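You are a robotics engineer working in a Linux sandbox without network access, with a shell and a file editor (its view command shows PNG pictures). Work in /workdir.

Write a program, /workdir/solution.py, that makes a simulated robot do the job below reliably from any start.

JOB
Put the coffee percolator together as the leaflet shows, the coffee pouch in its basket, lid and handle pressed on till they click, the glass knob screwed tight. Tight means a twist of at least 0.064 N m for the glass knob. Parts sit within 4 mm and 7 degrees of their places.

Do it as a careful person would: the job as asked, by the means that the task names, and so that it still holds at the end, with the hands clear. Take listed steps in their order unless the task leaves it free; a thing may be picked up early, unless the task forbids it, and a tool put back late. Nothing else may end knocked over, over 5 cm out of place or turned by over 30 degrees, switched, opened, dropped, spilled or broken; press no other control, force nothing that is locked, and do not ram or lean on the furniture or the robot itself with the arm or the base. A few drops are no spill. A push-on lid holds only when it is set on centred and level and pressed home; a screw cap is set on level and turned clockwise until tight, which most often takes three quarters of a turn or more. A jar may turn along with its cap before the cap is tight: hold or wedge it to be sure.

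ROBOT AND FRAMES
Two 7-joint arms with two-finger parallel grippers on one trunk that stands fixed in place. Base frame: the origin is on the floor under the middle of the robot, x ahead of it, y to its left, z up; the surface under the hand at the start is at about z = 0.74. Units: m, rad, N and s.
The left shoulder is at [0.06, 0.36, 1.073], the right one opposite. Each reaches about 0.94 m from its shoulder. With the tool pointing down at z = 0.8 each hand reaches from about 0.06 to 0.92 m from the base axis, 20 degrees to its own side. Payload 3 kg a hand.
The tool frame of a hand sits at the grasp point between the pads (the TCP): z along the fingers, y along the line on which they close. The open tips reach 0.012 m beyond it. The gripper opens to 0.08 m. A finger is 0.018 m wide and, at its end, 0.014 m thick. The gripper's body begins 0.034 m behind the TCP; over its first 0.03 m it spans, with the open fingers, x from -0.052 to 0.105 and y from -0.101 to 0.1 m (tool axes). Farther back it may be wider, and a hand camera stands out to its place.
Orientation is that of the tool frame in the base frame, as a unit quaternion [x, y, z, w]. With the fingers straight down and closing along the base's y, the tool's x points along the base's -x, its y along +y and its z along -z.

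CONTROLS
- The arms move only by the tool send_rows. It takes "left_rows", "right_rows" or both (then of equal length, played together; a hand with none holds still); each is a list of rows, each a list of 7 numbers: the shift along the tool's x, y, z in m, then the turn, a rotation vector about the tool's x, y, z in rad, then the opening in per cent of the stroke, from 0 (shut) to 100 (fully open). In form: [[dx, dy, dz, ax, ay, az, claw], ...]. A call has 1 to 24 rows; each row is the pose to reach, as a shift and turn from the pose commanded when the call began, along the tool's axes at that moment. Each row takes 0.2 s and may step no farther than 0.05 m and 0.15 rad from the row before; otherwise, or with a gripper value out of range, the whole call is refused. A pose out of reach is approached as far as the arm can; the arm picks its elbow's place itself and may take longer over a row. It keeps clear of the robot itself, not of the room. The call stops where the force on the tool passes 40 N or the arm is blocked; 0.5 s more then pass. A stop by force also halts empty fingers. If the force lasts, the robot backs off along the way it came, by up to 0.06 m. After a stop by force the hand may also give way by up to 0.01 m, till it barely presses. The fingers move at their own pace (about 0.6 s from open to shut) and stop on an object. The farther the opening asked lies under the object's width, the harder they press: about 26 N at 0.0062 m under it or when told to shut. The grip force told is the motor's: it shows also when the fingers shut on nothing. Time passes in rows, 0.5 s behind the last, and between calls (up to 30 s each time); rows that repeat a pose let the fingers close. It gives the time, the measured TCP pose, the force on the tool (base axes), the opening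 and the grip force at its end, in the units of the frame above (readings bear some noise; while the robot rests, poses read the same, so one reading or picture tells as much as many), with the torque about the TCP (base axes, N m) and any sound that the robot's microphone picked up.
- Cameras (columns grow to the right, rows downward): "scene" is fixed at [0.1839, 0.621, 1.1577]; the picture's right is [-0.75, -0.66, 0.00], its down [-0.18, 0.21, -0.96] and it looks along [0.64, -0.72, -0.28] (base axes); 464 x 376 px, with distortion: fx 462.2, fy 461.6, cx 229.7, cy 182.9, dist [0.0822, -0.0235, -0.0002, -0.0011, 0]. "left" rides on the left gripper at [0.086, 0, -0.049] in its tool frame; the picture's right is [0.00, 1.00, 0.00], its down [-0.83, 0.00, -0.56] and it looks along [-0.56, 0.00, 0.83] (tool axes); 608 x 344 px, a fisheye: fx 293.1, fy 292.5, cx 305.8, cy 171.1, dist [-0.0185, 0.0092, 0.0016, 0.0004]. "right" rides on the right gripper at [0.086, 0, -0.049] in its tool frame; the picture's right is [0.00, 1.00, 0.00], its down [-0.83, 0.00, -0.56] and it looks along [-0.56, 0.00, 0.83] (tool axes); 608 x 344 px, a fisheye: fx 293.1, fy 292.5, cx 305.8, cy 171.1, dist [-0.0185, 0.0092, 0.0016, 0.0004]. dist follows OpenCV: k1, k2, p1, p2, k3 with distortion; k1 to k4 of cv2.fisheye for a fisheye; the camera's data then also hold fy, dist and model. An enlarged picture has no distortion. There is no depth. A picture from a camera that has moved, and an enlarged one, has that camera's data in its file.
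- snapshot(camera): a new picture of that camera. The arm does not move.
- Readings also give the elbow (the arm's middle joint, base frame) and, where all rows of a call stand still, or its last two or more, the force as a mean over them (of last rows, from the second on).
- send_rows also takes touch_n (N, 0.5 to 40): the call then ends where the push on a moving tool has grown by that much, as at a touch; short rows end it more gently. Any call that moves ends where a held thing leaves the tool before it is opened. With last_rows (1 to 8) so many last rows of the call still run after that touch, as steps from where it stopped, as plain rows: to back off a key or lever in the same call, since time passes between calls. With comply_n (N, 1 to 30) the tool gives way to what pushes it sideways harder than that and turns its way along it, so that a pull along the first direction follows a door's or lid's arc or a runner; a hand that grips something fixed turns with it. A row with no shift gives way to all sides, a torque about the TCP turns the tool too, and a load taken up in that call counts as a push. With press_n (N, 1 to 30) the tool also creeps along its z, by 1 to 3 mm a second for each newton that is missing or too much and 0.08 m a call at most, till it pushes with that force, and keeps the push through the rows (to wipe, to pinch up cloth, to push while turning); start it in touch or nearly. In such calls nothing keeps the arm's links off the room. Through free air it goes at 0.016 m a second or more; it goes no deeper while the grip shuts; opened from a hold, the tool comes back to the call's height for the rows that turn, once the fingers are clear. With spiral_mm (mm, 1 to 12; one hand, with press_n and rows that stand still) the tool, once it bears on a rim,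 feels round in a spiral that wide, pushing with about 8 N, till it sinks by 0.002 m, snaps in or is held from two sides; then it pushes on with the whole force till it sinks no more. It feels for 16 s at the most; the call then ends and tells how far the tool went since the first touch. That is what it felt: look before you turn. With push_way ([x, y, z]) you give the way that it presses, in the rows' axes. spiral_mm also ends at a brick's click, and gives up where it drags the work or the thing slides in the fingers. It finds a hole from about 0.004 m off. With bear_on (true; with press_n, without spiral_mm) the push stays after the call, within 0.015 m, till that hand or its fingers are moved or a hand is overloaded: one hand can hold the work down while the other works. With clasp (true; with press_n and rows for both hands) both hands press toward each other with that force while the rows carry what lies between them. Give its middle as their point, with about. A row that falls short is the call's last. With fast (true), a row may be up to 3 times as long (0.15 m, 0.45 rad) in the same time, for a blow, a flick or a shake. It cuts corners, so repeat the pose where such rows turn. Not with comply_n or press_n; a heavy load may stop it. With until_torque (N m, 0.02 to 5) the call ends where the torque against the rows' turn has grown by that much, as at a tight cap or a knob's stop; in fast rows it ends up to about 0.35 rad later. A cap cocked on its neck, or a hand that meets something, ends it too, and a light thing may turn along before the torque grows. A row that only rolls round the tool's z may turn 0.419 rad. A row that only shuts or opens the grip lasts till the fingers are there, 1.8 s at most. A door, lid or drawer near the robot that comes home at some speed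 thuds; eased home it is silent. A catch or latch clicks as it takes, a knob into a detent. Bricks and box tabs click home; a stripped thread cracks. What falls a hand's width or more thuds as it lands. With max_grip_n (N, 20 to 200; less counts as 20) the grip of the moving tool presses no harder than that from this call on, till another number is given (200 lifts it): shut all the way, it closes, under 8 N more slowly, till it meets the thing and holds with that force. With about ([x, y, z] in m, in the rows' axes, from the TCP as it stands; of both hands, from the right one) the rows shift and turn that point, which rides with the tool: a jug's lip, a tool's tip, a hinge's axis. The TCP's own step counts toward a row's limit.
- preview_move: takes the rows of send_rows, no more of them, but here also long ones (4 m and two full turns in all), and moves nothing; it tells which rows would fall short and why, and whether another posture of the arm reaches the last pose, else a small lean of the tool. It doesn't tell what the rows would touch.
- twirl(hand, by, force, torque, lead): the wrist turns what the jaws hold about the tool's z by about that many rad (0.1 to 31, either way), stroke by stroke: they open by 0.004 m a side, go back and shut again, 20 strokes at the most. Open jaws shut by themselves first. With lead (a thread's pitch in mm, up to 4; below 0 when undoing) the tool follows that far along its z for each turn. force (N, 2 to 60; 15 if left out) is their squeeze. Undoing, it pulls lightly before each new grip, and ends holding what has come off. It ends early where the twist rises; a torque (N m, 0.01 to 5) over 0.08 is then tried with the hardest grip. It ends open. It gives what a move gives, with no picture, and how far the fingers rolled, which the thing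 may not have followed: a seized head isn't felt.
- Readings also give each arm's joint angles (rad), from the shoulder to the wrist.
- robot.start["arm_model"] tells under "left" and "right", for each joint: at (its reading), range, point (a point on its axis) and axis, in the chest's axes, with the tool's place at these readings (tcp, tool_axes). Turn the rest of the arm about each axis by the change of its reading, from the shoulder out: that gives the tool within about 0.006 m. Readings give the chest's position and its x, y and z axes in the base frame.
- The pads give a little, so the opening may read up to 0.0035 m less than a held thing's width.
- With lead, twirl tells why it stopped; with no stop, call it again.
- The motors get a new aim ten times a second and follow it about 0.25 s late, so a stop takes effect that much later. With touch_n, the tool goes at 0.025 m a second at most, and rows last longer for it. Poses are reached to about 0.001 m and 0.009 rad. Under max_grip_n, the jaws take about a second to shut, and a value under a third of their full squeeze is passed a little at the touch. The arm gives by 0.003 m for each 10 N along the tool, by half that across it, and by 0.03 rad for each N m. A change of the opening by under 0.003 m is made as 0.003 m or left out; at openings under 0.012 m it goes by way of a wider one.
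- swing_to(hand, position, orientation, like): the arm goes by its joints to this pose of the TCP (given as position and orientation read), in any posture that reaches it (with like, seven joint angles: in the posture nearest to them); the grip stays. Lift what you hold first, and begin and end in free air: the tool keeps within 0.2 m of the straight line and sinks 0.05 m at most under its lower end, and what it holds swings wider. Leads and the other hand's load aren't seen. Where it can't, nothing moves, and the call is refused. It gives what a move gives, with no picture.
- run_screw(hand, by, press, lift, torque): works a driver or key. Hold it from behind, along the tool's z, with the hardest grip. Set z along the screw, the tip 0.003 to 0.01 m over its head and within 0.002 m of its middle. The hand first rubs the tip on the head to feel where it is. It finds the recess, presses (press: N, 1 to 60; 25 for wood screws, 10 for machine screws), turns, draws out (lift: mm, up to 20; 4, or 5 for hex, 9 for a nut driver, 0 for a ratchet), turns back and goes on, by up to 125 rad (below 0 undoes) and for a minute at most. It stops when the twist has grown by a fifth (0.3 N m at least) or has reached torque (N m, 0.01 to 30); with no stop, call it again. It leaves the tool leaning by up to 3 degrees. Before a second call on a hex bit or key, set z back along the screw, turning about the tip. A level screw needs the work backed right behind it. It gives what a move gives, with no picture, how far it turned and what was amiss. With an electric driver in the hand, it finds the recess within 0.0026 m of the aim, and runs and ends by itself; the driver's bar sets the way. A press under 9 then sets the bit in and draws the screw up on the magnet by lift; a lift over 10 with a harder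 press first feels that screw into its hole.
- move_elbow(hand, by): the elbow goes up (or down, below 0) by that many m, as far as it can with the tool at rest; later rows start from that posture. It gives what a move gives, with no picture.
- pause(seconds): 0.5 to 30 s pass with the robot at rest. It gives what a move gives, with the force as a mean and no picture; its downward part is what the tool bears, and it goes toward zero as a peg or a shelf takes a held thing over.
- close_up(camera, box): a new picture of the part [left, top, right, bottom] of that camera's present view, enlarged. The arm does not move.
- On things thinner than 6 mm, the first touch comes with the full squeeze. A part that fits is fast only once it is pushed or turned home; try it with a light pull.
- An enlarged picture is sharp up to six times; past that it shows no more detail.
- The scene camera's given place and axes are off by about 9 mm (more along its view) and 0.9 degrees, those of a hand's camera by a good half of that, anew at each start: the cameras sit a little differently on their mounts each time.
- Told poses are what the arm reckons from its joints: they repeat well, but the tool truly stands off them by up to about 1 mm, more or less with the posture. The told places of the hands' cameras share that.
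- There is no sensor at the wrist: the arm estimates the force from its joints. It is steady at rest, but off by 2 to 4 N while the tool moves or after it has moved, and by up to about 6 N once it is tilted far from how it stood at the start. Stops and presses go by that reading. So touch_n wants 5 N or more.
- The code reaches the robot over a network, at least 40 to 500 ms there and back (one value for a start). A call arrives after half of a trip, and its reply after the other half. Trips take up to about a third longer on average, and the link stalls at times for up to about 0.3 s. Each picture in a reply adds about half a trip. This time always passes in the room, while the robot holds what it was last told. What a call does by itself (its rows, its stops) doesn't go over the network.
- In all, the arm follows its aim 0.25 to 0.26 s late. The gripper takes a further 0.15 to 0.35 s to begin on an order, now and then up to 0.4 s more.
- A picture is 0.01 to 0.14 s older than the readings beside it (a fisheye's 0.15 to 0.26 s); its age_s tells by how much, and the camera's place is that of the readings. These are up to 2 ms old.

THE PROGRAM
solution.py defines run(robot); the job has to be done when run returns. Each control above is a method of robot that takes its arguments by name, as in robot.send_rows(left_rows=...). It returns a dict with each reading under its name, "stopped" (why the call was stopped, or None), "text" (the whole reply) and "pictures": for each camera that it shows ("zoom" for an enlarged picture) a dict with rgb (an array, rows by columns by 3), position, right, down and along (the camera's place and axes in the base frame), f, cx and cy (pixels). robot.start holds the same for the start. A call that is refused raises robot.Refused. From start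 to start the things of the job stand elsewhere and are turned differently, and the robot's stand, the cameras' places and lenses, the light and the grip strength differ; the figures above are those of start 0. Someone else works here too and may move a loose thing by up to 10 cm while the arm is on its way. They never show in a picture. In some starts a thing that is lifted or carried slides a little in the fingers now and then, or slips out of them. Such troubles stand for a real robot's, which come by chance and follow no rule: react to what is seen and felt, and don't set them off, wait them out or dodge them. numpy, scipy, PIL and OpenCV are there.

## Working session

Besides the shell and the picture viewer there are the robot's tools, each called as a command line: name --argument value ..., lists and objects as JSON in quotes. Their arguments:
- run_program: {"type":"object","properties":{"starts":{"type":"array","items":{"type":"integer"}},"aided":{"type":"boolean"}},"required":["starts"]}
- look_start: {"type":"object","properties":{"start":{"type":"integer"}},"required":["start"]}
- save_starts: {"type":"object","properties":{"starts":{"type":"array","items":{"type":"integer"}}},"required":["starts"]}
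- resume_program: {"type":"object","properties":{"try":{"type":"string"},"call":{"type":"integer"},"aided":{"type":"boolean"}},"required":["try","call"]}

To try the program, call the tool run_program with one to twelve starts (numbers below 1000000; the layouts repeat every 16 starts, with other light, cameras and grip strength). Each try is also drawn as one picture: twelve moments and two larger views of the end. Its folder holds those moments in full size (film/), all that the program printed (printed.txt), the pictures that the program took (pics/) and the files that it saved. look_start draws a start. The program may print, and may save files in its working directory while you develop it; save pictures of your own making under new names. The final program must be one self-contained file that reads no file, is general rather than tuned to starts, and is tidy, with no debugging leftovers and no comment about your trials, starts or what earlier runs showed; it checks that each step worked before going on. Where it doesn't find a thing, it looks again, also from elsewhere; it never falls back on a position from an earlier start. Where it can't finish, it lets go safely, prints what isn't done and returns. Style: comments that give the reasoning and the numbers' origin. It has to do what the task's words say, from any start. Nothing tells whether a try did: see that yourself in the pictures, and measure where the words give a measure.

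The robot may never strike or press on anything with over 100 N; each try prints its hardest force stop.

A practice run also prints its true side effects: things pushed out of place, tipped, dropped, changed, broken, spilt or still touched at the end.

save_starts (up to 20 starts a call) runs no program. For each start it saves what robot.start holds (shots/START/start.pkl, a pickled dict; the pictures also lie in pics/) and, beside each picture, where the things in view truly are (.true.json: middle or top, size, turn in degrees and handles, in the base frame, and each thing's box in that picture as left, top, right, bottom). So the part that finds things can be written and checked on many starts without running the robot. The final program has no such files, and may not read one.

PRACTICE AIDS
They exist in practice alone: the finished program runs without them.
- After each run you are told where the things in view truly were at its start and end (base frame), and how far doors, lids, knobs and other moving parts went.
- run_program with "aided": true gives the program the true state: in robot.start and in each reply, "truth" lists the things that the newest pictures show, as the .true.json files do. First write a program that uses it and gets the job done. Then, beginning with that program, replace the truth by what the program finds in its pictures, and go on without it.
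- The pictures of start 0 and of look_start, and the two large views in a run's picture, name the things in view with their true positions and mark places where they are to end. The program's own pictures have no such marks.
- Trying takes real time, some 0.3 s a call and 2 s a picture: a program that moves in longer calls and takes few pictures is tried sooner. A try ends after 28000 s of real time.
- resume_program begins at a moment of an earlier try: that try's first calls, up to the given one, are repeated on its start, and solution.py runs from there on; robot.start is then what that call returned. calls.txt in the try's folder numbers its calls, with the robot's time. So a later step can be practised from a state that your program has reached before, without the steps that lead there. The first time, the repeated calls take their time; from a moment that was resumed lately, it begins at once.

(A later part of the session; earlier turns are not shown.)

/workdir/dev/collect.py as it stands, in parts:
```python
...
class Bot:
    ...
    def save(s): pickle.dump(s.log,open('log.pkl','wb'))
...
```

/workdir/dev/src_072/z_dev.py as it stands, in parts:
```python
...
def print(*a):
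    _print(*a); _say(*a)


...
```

run_program --starts '[312,313,314,315,316,317,318,319,320,321,322,323]'

```text
start 312: the program ran to its end; ended at 936 s after 467 calls; force stops 0; side effects: none; picture: runs/072_start312/film.png
truly, at the start (base frame, m): percolator pot middle [0.694, -0.003, 0.809], turned -66.0 degrees; pump stem middle [0.793, 0.163, 0.811], turned 123.0 degrees; basket spring middle [0.827, -0.158, 0.749], turned -172.0 degrees; coffee basket middle [0.679, 0.17, 0.76], turned -93.0 degrees; coffee pouch middle [0.841, 0.29, 0.753], turned -142.0 degrees; spreader plate middle [0.629, -0.295, 0.748], turned 71.0 degrees; percolator lid middle [0.796, -0.316, 0.756], turned -66.0 degrees; glass knob middle [0.574, -0.155, 0.756], turned -77.0 degrees; wooden handle middle [0.737, -0.502, 0.753], turned -33.0 degrees
truly, at the end (base frame, m): percolator pot middle [0.695, -0.002, 0.809], turned -105.0 degrees; pump stem middle [0.695, -0.005, 0.815], turned 158.0 degrees; basket spring middle [0.696, -0.004, 0.815], turned 149.0 degrees; coffee basket middle [0.696, -0.005, 0.844], turned 16.0 degrees; coffee pouch middle [0.695, -0.005, 0.84], turned -115.0 degrees; spreader plate middle [0.696, -0.004, 0.872], turned -49.0 degrees; percolator lid middle [0.695, -0.004, 0.887], turned 173.0 degrees; glass knob middle [0.695, -0.004, 0.913], turned -27.0 degrees; wooden handle middle [0.672, -0.087, 0.817], turned -108.0 degrees; burner grate middle [0.735, 0.728, 0.965], turned 0.0 degrees; burner cap middle [0.734, 0.728, 0.954], turned 0.0 degrees
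truly, parts that move: red gift box left inner wall turns from 90 (shut) to 0 (open) degrees: -0 at the start, -0 to -0 on the way, -0 at the end; red gift box left wall top turns from 90 (shut) to 0 (open) degrees: -0 at the start, -0 to -0 on the way, -0 at the end; red gift box left outer wall turns from 90 (shut) to 0 (open) degrees: -0 at the start, -0 to -0 on the way, -0 at the end; red gift box left back ear turns from 90 (shut) to 0 (open) degrees: 0 at the start, 0 to 0 on the way, 0 at the end; red gift box left front ear turns from 90 (shut) to 0 (open) degrees: -0 at the start, -0 to -0 on the way, -0 at the end; red gift box left lid wing turns from 90 (shut) to 0 (open) degrees: 0 at the start, 0 to 0 on the way, 0 at the end
The percolator is put together.

start 313: the program ran to its end; ended at 1129 s after 571 calls; force stops 0; side effects: none; picture: runs/072_start313/film.png
truly, at the start (base frame, m): percolator pot middle [0.788, 0.045, 0.809], turned -9.0 degrees; pump stem middle [0.828, -0.211, 0.811], turned -37.0 degrees; basket spring middle [0.792, 0.174, 0.749], turned -135.0 degrees; coffee basket middle [0.717, 0.289, 0.76], turned -127.0 degrees; coffee pouch middle [0.622, 0.029, 0.753], turned -172.0 degrees; spreader plate middle [0.617, -0.071, 0.748], turned -87.0 degrees; percolator lid middle [0.67, -0.409, 0.756], turned 93.0 degrees; glass knob middle [0.794, -0.382, 0.756], turned -103.0 degrees; wooden handle middle [0.697, -0.196, 0.753], turned 131.0 degrees
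truly, at the end (base frame, m): percolator pot middle [0.653, 0.092, 0.809], turned -84.0 degrees; pump stem middle [0.653, 0.089, 0.815], turned 168.0 degrees; basket spring middle [0.653, 0.089, 0.815], turned -168.0 degrees; coffee basket middle [0.653, 0.089, 0.844], turned -49.0 degrees; coffee pouch middle [0.652, 0.088, 0.84], turned -67.0 degrees; spreader plate middle [0.653, 0.089, 0.872], turned 27.0 degrees; percolator lid middle [0.653, 0.09, 0.887], turned -46.0 degrees; glass knob middle [0.653, 0.09, 0.913], turned -125.0 degrees; wooden handle middle [0.662, 0.005, 0.817], turned -107.0 degrees; burner grate middle [0.735, 0.728, 0.965], turned 0.0 degrees; burner cap middle [0.734, 0.728, 0.954], turned 0.0 degrees
truly, parts that move: red gift box left inner wall turns from 90 (shut) to 0 (open) degrees: -0 at the start, -0 to -0 on the way, -0 at the end; red gift box left wall top turns from 90 (shut) to 0 (open) degrees: -0 at the start, -0 to -0 on the way, -0 at the end; red gift box left outer wall turns from 90 (shut) to 0 (open) degrees: -0 at the start, -0 to -0 on the way, -0 at the end; red gift box left front ear turns from 90 (shut) to 0 (open) degrees: -0 at the start, -0 to -0 on the way, -0 at the end; red gift box left back ear turns from 90 (shut) to 0 (open) degrees: 0 at the start, 0 to 0 on the way, 0 at the end
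The percolator is put together.

start 314: the program ran to its end; ended at 1022 s after 496 calls; force stops 0; side effects: none; picture: runs/072_start314/film.png
truly, at the start (base frame, m): percolator pot middle [0.77, -0.089, 0.809], turned -21.0 degrees; pump stem middle [0.667, 0.201, 0.811], turned 175.0 degrees; basket spring middle [0.796, 0.277, 0.749], turned -8.0 degrees; coffee basket middle [0.595, 0.006, 0.76], turned -7.0 degrees; coffee pouch middle [0.774, 0.165, 0.753], turned -74.0 degrees; spreader plate middle [0.601, -0.358, 0.748], turned 35.0 degrees; percolator lid middle [0.741, -0.312, 0.756], turned 13.0 degrees; glass knob middle [0.706, -0.439, 0.756], turned 26.0 degrees; wooden handle middle [0.843, -0.36, 0.753], turned -71.0 degrees
truly, at the end (base frame, m): percolator pot middle [0.655, 0.004, 0.809], turned -105.0 degrees; pump stem middle [0.655, 0.001, 0.815], turned 168.0 degrees; basket spring middle [0.655, 0.002, 0.815], turned -24.0 degrees; coffee basket middle [0.655, 0.001, 0.844], turned 79.0 degrees; coffee pouch middle [0.657, 0.0, 0.84], turned -82.0 degrees; spreader plate middle [0.655, 0.001, 0.872], turned -135.0 degrees; percolator lid middle [0.655, 0.002, 0.887], turned -132.0 degrees; glass knob middle [0.655, 0.002, 0.913], turned 2.0 degrees; wooden handle middle [0.632, -0.081, 0.817], turned -108.0 degrees; burner grate middle [0.735, 0.728, 0.965], turned 0.0 degrees; burner cap middle [0.734, 0.728, 0.954], turned 0.0 degrees
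truly, parts that move: red gift box left inner wall turns from 90 (shut) to 0 (open) degrees: -0 at the start, -0 to -0 on the way, -0 at the end; red gift box left wall top turns from 90 (shut) to 0 (open) degrees: -0 at the start, -0 to -0 on the way, -0 at the end; red gift box left outer wall turns from 90 (shut) to 0 (open) degrees: -0 at the start, -0 to -0 on the way, -0 at the end; red gift box left back ear turns from 90 (shut) to 0 (open) degrees: 0 at the start, 0 to 0 on the way, 0 at the end; red gift box left front ear turns from 90 (shut) to 0 (open) degrees: -0 at the start, -0 to -0 on the way, -0 at the end; red gift box left lid wing turns from 90 (shut) to 0 (open) degrees: 0 at the start, 0 to 0 on the way, 0 at the end
Trouble: the right camera's views of the pot differ by 5 mm.
The percolator is put together.

start 315: the program ran to its end; ended at 912 s after 501 calls; force stops 0; side effects: none; picture: runs/072_start315/film.png
truly, at the start (base frame, m): percolator pot middle [0.777, -0.155, 0.809], turned -9.0 degrees; pump stem middle [0.851, 0.008, 0.811], turned -28.0 degrees; basket spring middle [0.74, -0.023, 0.749], turned -3.0 degrees; coffee basket middle [0.695, 0.085, 0.76], turned -8.0 degrees; coffee pouch middle [0.706, 0.256, 0.753], turned 151.0 degrees; spreader plate middle [0.571, -0.196, 0.748], turned -48.0 degrees; percolator lid middle [0.733, -0.318, 0.756], turned -154.0 degrees; glass knob middle [0.861, -0.426, 0.756], turned 158.0 degrees; wooden handle middle [0.695, -0.451, 0.753], turned -102.0 degrees
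truly, at the end (base frame, m): percolator pot middle [0.618, -0.043, 0.809], turned -88.0 degrees; pump stem middle [0.618, -0.046, 0.815], turned -59.0 degrees; basket spring middle [0.617, -0.045, 0.815], turned 118.0 degrees; coffee basket middle [0.618, -0.046, 0.844], turned -16.0 degrees; coffee pouch middle [0.619, -0.045, 0.84], turned 152.0 degrees; spreader plate middle [0.618, -0.045, 0.872], turned 51.0 degrees; percolator lid middle [0.618, -0.045, 0.887], turned 65.0 degrees; glass knob middle [0.618, -0.045, 0.913], turned -111.0 degrees; wooden handle middle [0.62, -0.131, 0.817], turned -104.0 degrees; burner grate middle [0.735, 0.728, 0.965], turned 0.0 degrees; burner cap middle [0.734, 0.728, 0.954], turned 0.0 degrees
truly, parts that move: red gift box left inner wall turns from 90 (shut) to 0 (open) degrees: -0 at the start, -0 to -0 on the way, -0 at the end; red gift box left wall top turns from 90 (shut) to 0 (open) degrees: -0 at the start, -0 to -0 on the way, -0 at the end; red gift box left back ear turns from 90 (shut) to 0 (open) degrees: 0 at the start, 0 to 0 on the way, 0 at the end; red gift box left lid wing turns from 90 (shut) to 0 (open) degrees: 0 at the start, 0 to 0 on the way, 0 at the end; red gift box left outer wall turns from 90 (shut) to 0 (open) degrees: -0 at the start, -0 to -0 on the way, -0 at the end; red gift box left front ear turns from 90 (shut) to 0 (open) degrees: -0 at the start, -0 to -0 on the way, -0 at the end
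Trouble: the basket is not where it was seen.
The percolator is put together.

start 316: the program ran to its end; ended at 1011 s after 521 calls; force stops 0; side effects: none; picture: runs/072_start316/film.png
truly, at the start (base frame, m): percolator pot middle [0.688, -0.04, 0.809], turned -155.0 degrees; pump stem middle [0.595, 0.155, 0.811], turned -50.0 degrees; basket spring middle [0.626, 0.231, 0.749], turned 160.0 degrees; coffee basket middle [0.758, 0.133, 0.76], turned 94.0 degrees; coffee pouch middle [0.635, 0.335, 0.753], turned -78.0 degrees; spreader plate middle [0.609, -0.261, 0.748], turned -60.0 degrees; percolator lid middle [0.742, -0.259, 0.756], turned 8.0 degrees; glass knob middle [0.828, -0.348, 0.756], turned -91.0 degrees; wooden handle middle [0.571, -0.377, 0.753], turned -91.0 degrees
truly, at the end (base frame, m): percolator pot middle [0.689, -0.041, 0.809], turned -104.0 degrees; pump stem middle [0.688, -0.044, 0.815], turned 160.0 degrees; basket spring middle [0.688, -0.043, 0.815], turned -37.0 degrees; coffee basket middle [0.688, -0.043, 0.844], turned -124.0 degrees; coffee pouch middle [0.688, -0.041, 0.84], turned 56.0 degrees; spreader plate middle [0.688, -0.044, 0.872], turned -155.0 degrees; percolator lid middle [0.688, -0.043, 0.887], turned -28.0 degrees; glass knob middle [0.688, -0.043, 0.913], turned 133.0 degrees; wooden handle middle [0.667, -0.127, 0.817], turned -104.0 degrees; burner grate middle [0.735, 0.728, 0.965], turned 0.0 degrees; burner cap middle [0.734, 0.728, 0.954], turned 0.0 degrees
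truly, parts that move: red gift box left inner wall turns from 90 (shut) to 0 (open) degrees: -0 at the start, -0 to -0 on the way, -0 at the end; red gift box left wall top turns from 90 (shut) to 0 (open) degrees: -0 at the start, -0 to -0 on the way, -0 at the end
Trouble: the basket is not in the fingers.
The percolator is put together.

start 317: the program ran to its end; ended at 983 s after 458 calls; force stops 0; side effects: none; picture: runs/072_start317/film.png
truly, at the start (base frame, m): percolator pot middle [0.741, -0.049, 0.809], turned 119.0 degrees; pump stem middle [0.751, 0.122, 0.811], turned 140.0 degrees; basket spring middle [0.629, 0.168, 0.749], turned -16.0 degrees; coffee basket middle [0.687, 0.298, 0.76], turned -138.0 degrees; coffee pouch middle [0.872, 0.16, 0.753], turned -165.0 degrees; spreader plate middle [0.642, -0.35, 0.748], turned 174.0 degrees; percolator lid middle [0.797, -0.258, 0.756], turned 176.0 degrees; glass knob middle [0.582, -0.098, 0.756], turned -134.0 degrees; wooden handle middle [0.752, -0.383, 0.753], turned -6.0 degrees
truly, at the end (base frame, m): percolator pot middle [0.666, 0.024, 0.809], turned -88.0 degrees; pump stem middle [0.665, 0.021, 0.815], turned -10.0 degrees; basket spring middle [0.665, 0.02, 0.815], turned -91.0 degrees; coffee basket middle [0.665, 0.02, 0.844], turned 89.0 degrees; coffee pouch middle [0.666, 0.021, 0.84], turned -21.0 degrees; spreader plate middle [0.665, 0.02, 0.872], turned -114.0 degrees; percolator lid middle [0.666, 0.021, 0.887], turned -104.0 degrees; glass knob middle [0.666, 0.021, 0.913], turned 16.0 degrees; wooden handle middle [0.669, -0.065, 0.817], turned -104.0 degrees; burner grate middle [0.735, 0.728, 0.965], turned 0.0 degrees
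truly, parts that move: red gift box left inner wall turns from 90 (shut) to 0 (open) degrees: -0 at the start, -0 to -0 on the way, -0 at the end; red gift box left wall top turns from 90 (shut) to 0 (open) degrees: -0 at the start, -0 to -0 on the way, -0 at the end; red gift box left outer wall turns from 90 (shut) to 0 (open) degrees: -0 at the start, -0 to -0 on the way, -0 at the end; red gift box left back ear turns from 90 (shut) to 0 (open) degrees: 0 at the start, 0 to 0 on the way, 0 at the end
The percolator is put together.

start 318: the program ran to its end; ended at 987 s after 459 calls; force stops 0; side effects: none; picture: runs/072_start318/film.png
truly, at the start (base frame, m): percolator pot middle [0.765, -0.029, 0.809], turned -72.0 degrees; pump stem middle [0.606, -0.149, 0.811], turned -22.0 degrees; basket spring middle [0.845, 0.28, 0.749], turned 140.0 degrees; coffee basket middle [0.67, 0.211, 0.76], turned -153.0 degrees; coffee pouch middle [0.808, 0.178, 0.753], turned -161.0 degrees; spreader plate middle [0.707, -0.311, 0.748], turned 41.0 degrees; percolator lid middle [0.837, -0.339, 0.756], turned -90.0 degrees; glass knob middle [0.697, -0.46, 0.756], turned 6.0 degrees; wooden handle middle [0.796, -0.426, 0.753], turned -36.0 degrees
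truly, at the end (base frame, m): percolator pot middle [0.653, 0.026, 0.809], turned -104.0 degrees; pump stem middle [0.652, 0.023, 0.815], turned -107.0 degrees; basket spring middle [0.652, 0.023, 0.815], turned -168.0 degrees; coffee basket middle [0.652, 0.023, 0.844], turned -133.0 degrees; coffee pouch middle [0.654, 0.024, 0.84], turned -126.0 degrees; spreader plate middle [0.653, 0.023, 0.872], turned -59.0 degrees; percolator lid middle [0.652, 0.024, 0.887], turned -172.0 degrees; glass knob middle [0.652, 0.024, 0.913], turned 39.0 degrees; wooden handle middle [0.631, -0.06, 0.817], turned -108.0 degrees; burner grate middle [0.735, 0.728, 0.965], turned 0.0 degrees
truly, parts that move: red gift box left inner wall turns from 90 (shut) to 0 (open) degrees: -0 at the start, -0 to -0 on the way, -0 at the end; red gift box left wall top turns from 90 (shut) to 0 (open) degrees: -0 at the start, -0 to -0 on the way, -0 at the end; red gift box left outer wall turns from 90 (shut) to 0 (open) degrees: -0 at the start, -0 to -0 on the way, -0 at the end; red gift box left back ear turns from 90 (shut) to 0 (open) degrees: 0 at the start, 0 to 0 on the way, 0 at the end; red gift box left front ear turns from 90 (shut) to 0 (open) degrees: -0 at the start, -0 to -0 on the way, -0 at the end; red gift box left lid wing turns from 90 (shut) to 0 (open) degrees: 0 at the start, 0 to 0 on the way, 0 at the end
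The percolator is put together.

start 319: the program ran to its end; ended at 1056 s after 461 calls; force stops 0; side effects: none; picture: runs/072_start319/film.png
truly, at the start (base frame, m): percolator pot middle [0.658, -0.363, 0.809], turned 75.0 degrees; pump stem middle [0.792, 0.07, 0.811], turned -55.0 degrees; basket spring middle [0.719, -0.024, 0.749], turned 48.0 degrees; coffee basket middle [0.597, 0.127, 0.76], turned -150.0 degrees; coffee pouch middle [0.648, 0.255, 0.753], turned 82.0 degrees; spreader plate middle [0.823, -0.296, 0.748], turned -110.0 degrees; percolator lid middle [0.83, -0.447, 0.756], turned -37.0 degrees; glass knob middle [0.737, -0.117, 0.756], turned -11.0 degrees; wooden handle middle [0.855, -0.029, 0.753], turned -143.0 degrees; burner grate middle [0.735, 0.678, 0.965], turned 0.0 degrees; burner cap middle [0.734, 0.678, 0.954], turned 0.0 degrees
truly, at the end (base frame, m): percolator pot middle [0.616, -0.086, 0.809], turned -104.0 degrees; pump stem middle [0.615, -0.088, 0.815], turned -170.0 degrees; basket spring middle [0.616, -0.089, 0.815], turned 54.0 degrees; coffee basket middle [0.615, -0.088, 0.844], turned 126.0 degrees; coffee pouch middle [0.615, -0.089, 0.84], turned -15.0 degrees; spreader plate middle [0.614, -0.089, 0.872], turned 37.0 degrees; percolator lid middle [0.615, -0.088, 0.887], turned 91.0 degrees; glass knob middle [0.615, -0.088, 0.913], turned -147.0 degrees; wooden handle middle [0.594, -0.171, 0.817], turned -113.0 degrees; burner grate middle [0.735, 0.678, 0.965], turned 0.0 degrees; burner cap middle [0.734, 0.678, 0.954], turned 0.0 degrees
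truly, parts that move: red gift box left inner wall turns from 90 (shut) to 0 (open) degrees: -0 at the start, -0 to -0 on the way, -0 at the end; red gift box left wall top turns from 90 (shut) to 0 (open) degrees: -0 at the start, -0 to -0 on the way, -0 at the end; red gift box left back ear turns from 90 (shut) to 0 (open) degrees: 0 at the start, 0 to 0 on the way, 0 at the end
The percolator is put together.

start 320: the program ran to its end; ended at 1049 s after 472 calls; force stops 0; side effects: none; picture: runs/072_start320/film.png
truly, at the start (base frame, m): percolator pot middle [0.68, -0.021, 0.809], turned 46.0 degrees; pump stem middle [0.736, 0.21, 0.811], turned 137.0 degrees; basket spring middle [0.709, 0.136, 0.749], turned 103.0 degrees; coffee basket middle [0.864, 0.112, 0.76], turned -179.0 degrees; coffee pouch middle [0.848, 0.255, 0.753], turned 118.0 degrees; spreader plate middle [0.619, -0.358, 0.748], turned 165.0 degrees; percolator lid middle [0.758, -0.317, 0.756], turned -27.0 degrees; glass knob middle [0.704, -0.452, 0.756], turned 92.0 degrees; wooden handle middle [0.854, -0.064, 0.753], turned 90.0 degrees; burner grate middle [0.735, 0.728, 0.965], turned 0.0 degrees; burner cap middle [0.734, 0.728, 0.954], turned 0.0 degrees
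truly, at the end (base frame, m): percolator pot middle [0.69, -0.017, 0.809], turned -105.0 degrees; pump stem middle [0.689, -0.02, 0.815], turned 71.0 degrees; basket spring middle [0.689, -0.021, 0.815], turned 84.0 degrees; coffee basket middle [0.689, -0.02, 0.844], turned -161.0 degrees; coffee pouch middle [0.688, -0.022, 0.84], turned 9.0 degrees; spreader plate middle [0.688, -0.02, 0.872], turned -69.0 degrees; percolator lid middle [0.689, -0.019, 0.887], turned 98.0 degrees; glass knob middle [0.689, -0.019, 0.913], turned -6.0 degrees; wooden handle middle [0.667, -0.102, 0.817], turned -82.0 degrees; burner grate middle [0.735, 0.728, 0.965], turned 0.0 degrees; burner cap middle [0.734, 0.728, 0.954], turned 0.0 degrees
truly, parts that move: red gift box left inner wall turns from 90 (shut) to 0 (open) degrees: -0 at the start, -0 to -0 on the way, -0 at the end; red gift box left wall top turns from 90 (shut) to 0 (open) degrees: -0 at the start, -0 to -0 on the way, -0 at the end; red gift box left outer wall turns from 90 (shut) to 0 (open) degrees: -0 at the start, -0 to -0 on the way, -0 at the end; red gift box left back ear turns from 90 (shut) to 0 (open) degrees: 0 at the start, 0 to 0 on the way, 0 at the end; red gift box left front ear turns from 90 (shut) to 0 (open) degrees: -0 at the start, -0 to -0 on the way, -0 at the end; red gift box left lid wing turns from 90 (shut) to 0 (open) degrees: 0 at the start, 0 to 0 on the way, 0 at the end
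The percolator is put together.

start 321: the program ran to its end; ended at 1210 s after 530 calls; force stops 0; side effects: none; picture: runs/072_start321/film.png
truly, at the start (base frame, m): percolator pot middle [0.771, -0.012, 0.809], turned -47.0 degrees; pump stem middle [0.598, 0.026, 0.811], turned -23.0 degrees; basket spring middle [0.733, 0.147, 0.749], turned -54.0 degrees; coffee basket middle [0.619, 0.191, 0.76], turned 45.0 degrees; coffee pouch middle [0.847, 0.199, 0.753], turned 144.0 degrees; spreader plate middle [0.721, -0.269, 0.748], turned 118.0 degrees; percolator lid middle [0.902, -0.393, 0.756], turned 2.0 degrees; glass knob middle [0.736, -0.395, 0.756], turned 19.0 degrees; wooden handle middle [0.618, -0.224, 0.753], turned 80.0 degrees
truly, at the end (base frame, m): percolator pot middle [0.693, -0.06, 0.809], turned -126.0 degrees; pump stem middle [0.692, -0.061, 0.815], turned 62.0 degrees; basket spring middle [0.691, -0.06, 0.815], turned 106.0 degrees; coffee basket middle [0.691, -0.061, 0.844], turned 118.0 degrees; coffee pouch middle [0.693, -0.061, 0.84], turned 151.0 degrees; spreader plate middle [0.692, -0.061, 0.872], turned -17.0 degrees; percolator lid middle [0.691, -0.062, 0.887], turned -180.0 degrees; glass knob middle [0.691, -0.062, 0.913], turned -13.0 degrees; wooden handle middle [0.641, -0.131, 0.817], turned 142.0 degrees; burner grate middle [0.735, 0.728, 0.965], turned 0.0 degrees; burner cap middle [0.734, 0.728, 0.954], turned 0.0 degrees
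truly, parts that move: red gift box left inner wall turns from 90 (shut) to 0 (open) degrees: -0 at the start, -0 to -0 on the way, -0 at the end; red gift box left lid wing turns from 90 (shut) to 0 (open) degrees: 0 at the start, 0 to 0 on the way, 0 at the end; red gift box left wall top turns from 90 (shut) to 0 (open) degrees: -0 at the start, -0 to -0 on the way, -0 at the end; red gift box left back ear turns from 90 (shut) to 0 (open) degrees: 0 at the start, 0 to 0 on the way, 0 at the end; red gift box left outer wall turns from 90 (shut) to 0 (open) degrees: -0 at the start, -0 to -0 on the way, -0 at the end
Trouble: the lid is not in the fingers.
Trouble: the fingers shut on 0 mm, which isn't the handle.
The percolator is put together.

start 322: the program ran to its end; ended at 1156 s after 575 calls; force stops 0; side effects: none; picture: runs/072_start322/film.png
truly, at the start (base frame, m): percolator pot middle [0.695, -0.063, 0.809], turned -7.0 degrees; pump stem middle [0.767, 0.091, 0.811], turned -100.0 degrees; basket spring middle [0.845, -0.007, 0.749], turned -70.0 degrees; coffee basket middle [0.691, 0.241, 0.76], turned -136.0 degrees; coffee pouch middle [0.606, 0.067, 0.753], turned -77.0 degrees; spreader plate middle [0.807, -0.446, 0.748], turned 122.0 degrees; percolator lid middle [0.812, -0.249, 0.756], turned 86.0 degrees; glass knob middle [0.712, -0.261, 0.756], turned 53.0 degrees; wooden handle middle [0.616, -0.388, 0.753], turned -23.0 degrees
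truly, at the end (base frame, m): percolator pot middle [0.656, -0.102, 0.809], turned -94.0 degrees; pump stem middle [0.656, -0.103, 0.815], turned -93.0 degrees; basket spring middle [0.657, -0.103, 0.815], turned -145.0 degrees; coffee basket middle [0.657, -0.104, 0.844], turned -136.0 degrees; coffee pouch middle [0.656, -0.104, 0.84], turned 0.0 degrees; spreader plate middle [0.656, -0.103, 0.872], turned -15.0 degrees; percolator lid middle [0.655, -0.104, 0.887], turned -43.0 degrees; glass knob middle [0.655, -0.104, 0.913], turned -176.0 degrees; wooden handle middle [0.649, -0.19, 0.817], turned -128.0 degrees; burner grate middle [0.735, 0.728, 0.965], turned 0.0 degrees; burner cap middle [0.734, 0.728, 0.954], turned 0.0 degrees
truly, parts that move: red gift box left inner wall turns from 90 (shut) to 0 (open) degrees: -0 at the start, -0 to -0 on the way, -0 at the end; red gift box left wall top turns from 90 (shut) to 0 (open) degrees: -0 at the start, -0 to -0 on the way, -0 at the end; red gift box left back ear turns from 90 (shut) to 0 (open) degrees: 0 at the start, 0 to 0 on the way, 0 at the end; red gift box left lid wing turns from 90 (shut) to 0 (open) degrees: 0 at the start, 0 to 0 on the way, 0 at the end; red gift box left outer wall turns from 90 (shut) to 0 (open) degrees: -0 at the start, -0 to -0 on the way, -0 at the end; red gift box left front ear turns from 90 (shut) to 0 (open) degrees: -0 at the start, -0 to -0 on the way, -0 at the end
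Trouble: the pot is not where it was seen.
Trouble: the handle is not in the fingers.
Trouble: the handle is not in the fingers.
The percolator is put together.

start 323: the program ran to its end; ended at 892 s after 476 calls; force stops 0; side effects: none; picture: runs/072_start323/film.png
truly, at the start (base frame, m): percolator pot middle [0.779, 0.019, 0.809], turned 57.0 degrees; pump stem middle [0.604, -0.047, 0.811], turned 18.0 degrees; basket spring middle [0.625, 0.034, 0.749], turned -47.0 degrees; coffee basket middle [0.629, 0.247, 0.76], turned -44.0 degrees; coffee pouch middle [0.795, 0.218, 0.753], turned 143.0 degrees; spreader plate middle [0.705, -0.161, 0.748], turned -9.0 degrees; percolator lid middle [0.762, -0.299, 0.756], turned -98.0 degrees; glass knob middle [0.896, -0.346, 0.756], turned 52.0 degrees; wooden handle middle [0.707, -0.429, 0.753], turned -19.0 degrees
truly, at the end (base frame, m): percolator pot middle [0.723, -0.013, 0.809], turned -104.0 degrees; pump stem middle [0.723, -0.015, 0.815], turned 92.0 degrees; basket spring middle [0.723, -0.015, 0.815], turned -33.0 degrees; coffee basket middle [0.723, -0.015, 0.844], turned -54.0 degrees; coffee pouch middle [0.724, -0.014, 0.84], turned 72.0 degrees; spreader plate middle [0.724, -0.016, 0.872], turned 24.0 degrees; percolator lid middle [0.723, -0.015, 0.887], turned 18.0 degrees; glass knob middle [0.723, -0.015, 0.913], turned -93.0 degrees; wooden handle middle [0.701, -0.099, 0.817], turned -103.0 degrees; burner grate middle [0.735, 0.728, 0.965], turned 0.0 degrees; burner cap middle [0.734, 0.728, 0.954], turned 0.0 degrees
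truly, parts that move: red gift box left inner wall turns from 90 (shut) to 0 (open) degrees: -0 at the start, -0 to -0 on the way, -0 at the end; red gift box left wall top turns from 90 (shut) to 0 (open) degrees: -0 at the start, -0 to -0 on the way, -0 at the end; red gift box left back ear turns from 90 (shut) to 0 (open) degrees: 0 at the start, 0 to 0 on the way, 0 at the end; red gift box left outer wall turns from 90 (shut) to 0 (open) degrees: -0 at the start, -0 to -0 on the way, -0 at the end; red gift box left front ear turns from 90 (shut) to 0 (open) degrees: -0 at the start, -0 to -0 on the way, -0 at the end
The percolator is put together.
```

```bash
cd /workdir && cat > dev/ends.py <<'E'
import sys,glob
from PIL import Image, ImageDraw
runs=sorted(glob.glob(f'/workdir/runs/{sys.argv[1]}_*'))
im=Image.new('RGB',(1280,280*((len(runs)+3)//4)))
for k,r in enumerate(runs):
    f=sorted(glob.glob(r+'/film/*'))[-1]; i=Image.open(f).convert('RGB').resize((320,280)); ImageDraw.Draw(i).text((4,4),r[-8:],fill='yellow'); im.paste(i,(320*(k%4),280*(k//4)))
im.save('/tmp/a.png'); print(f)
E
ls runs/072_start312/film; python3 dev/ends.py 072
```

```text
00_0s.png
01_44s.png
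02_75s.png
03_117s.png
04_156s.png
05_226s.png
06_289s.png
07_409s.png
08_504s.png
09_693s.png
10_814s.png
11_936s.png
/workdir/runs/072_start323/film/11_892s.png
```

View /tmp/a.png

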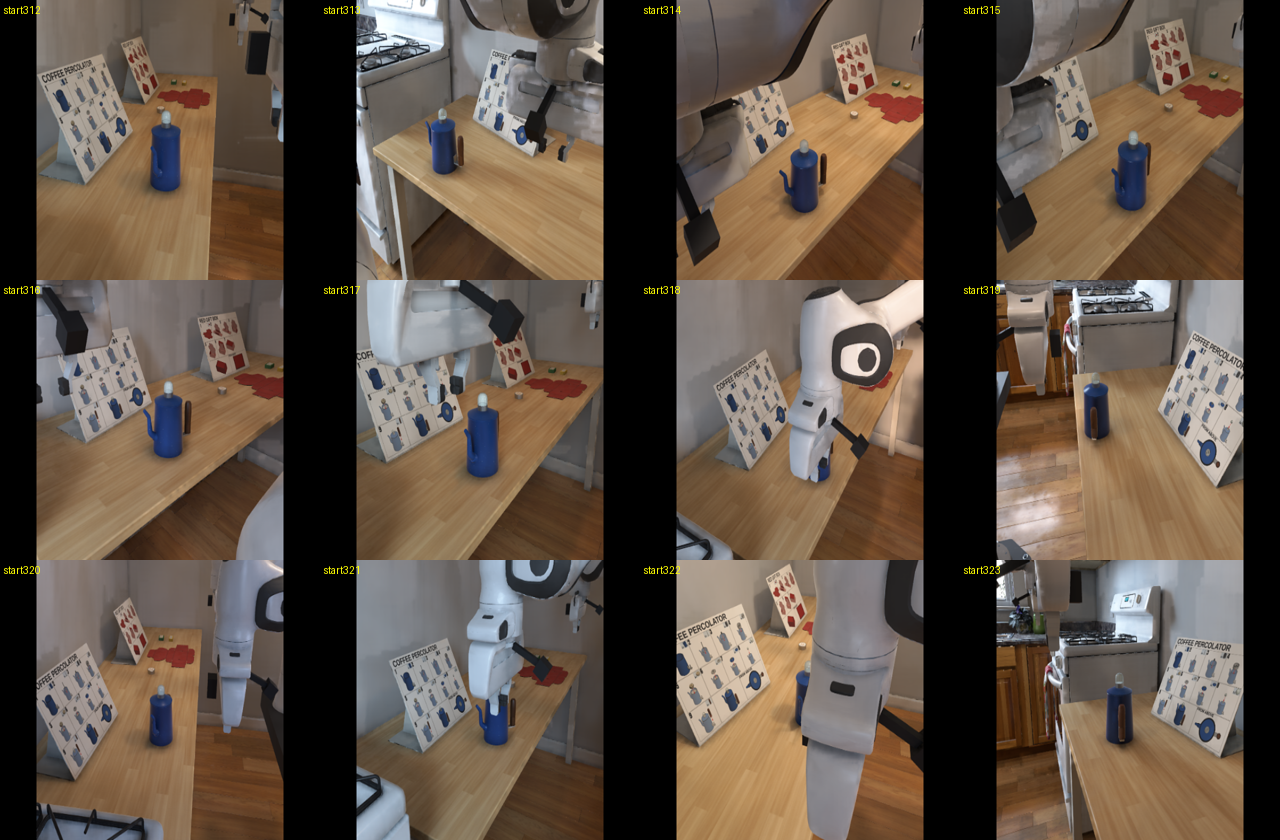

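```bash
cd /workdir && cmp solution.py dev/solution_072.py && echo same && python3 dev/lint.py; wc -l solution.py; grep -n "open(\|pickle\|truth\|np.load\|imwrite\|\.save(" solution.py | head
```

```text
same
unused ['_', '__init__']
undefined []
blue {'redness', 'light'}
cool {'redness', 'light'}
pale {'redness'}
dark {'redness'}
brown {'warmth'}
long []
1861 solution.py
```

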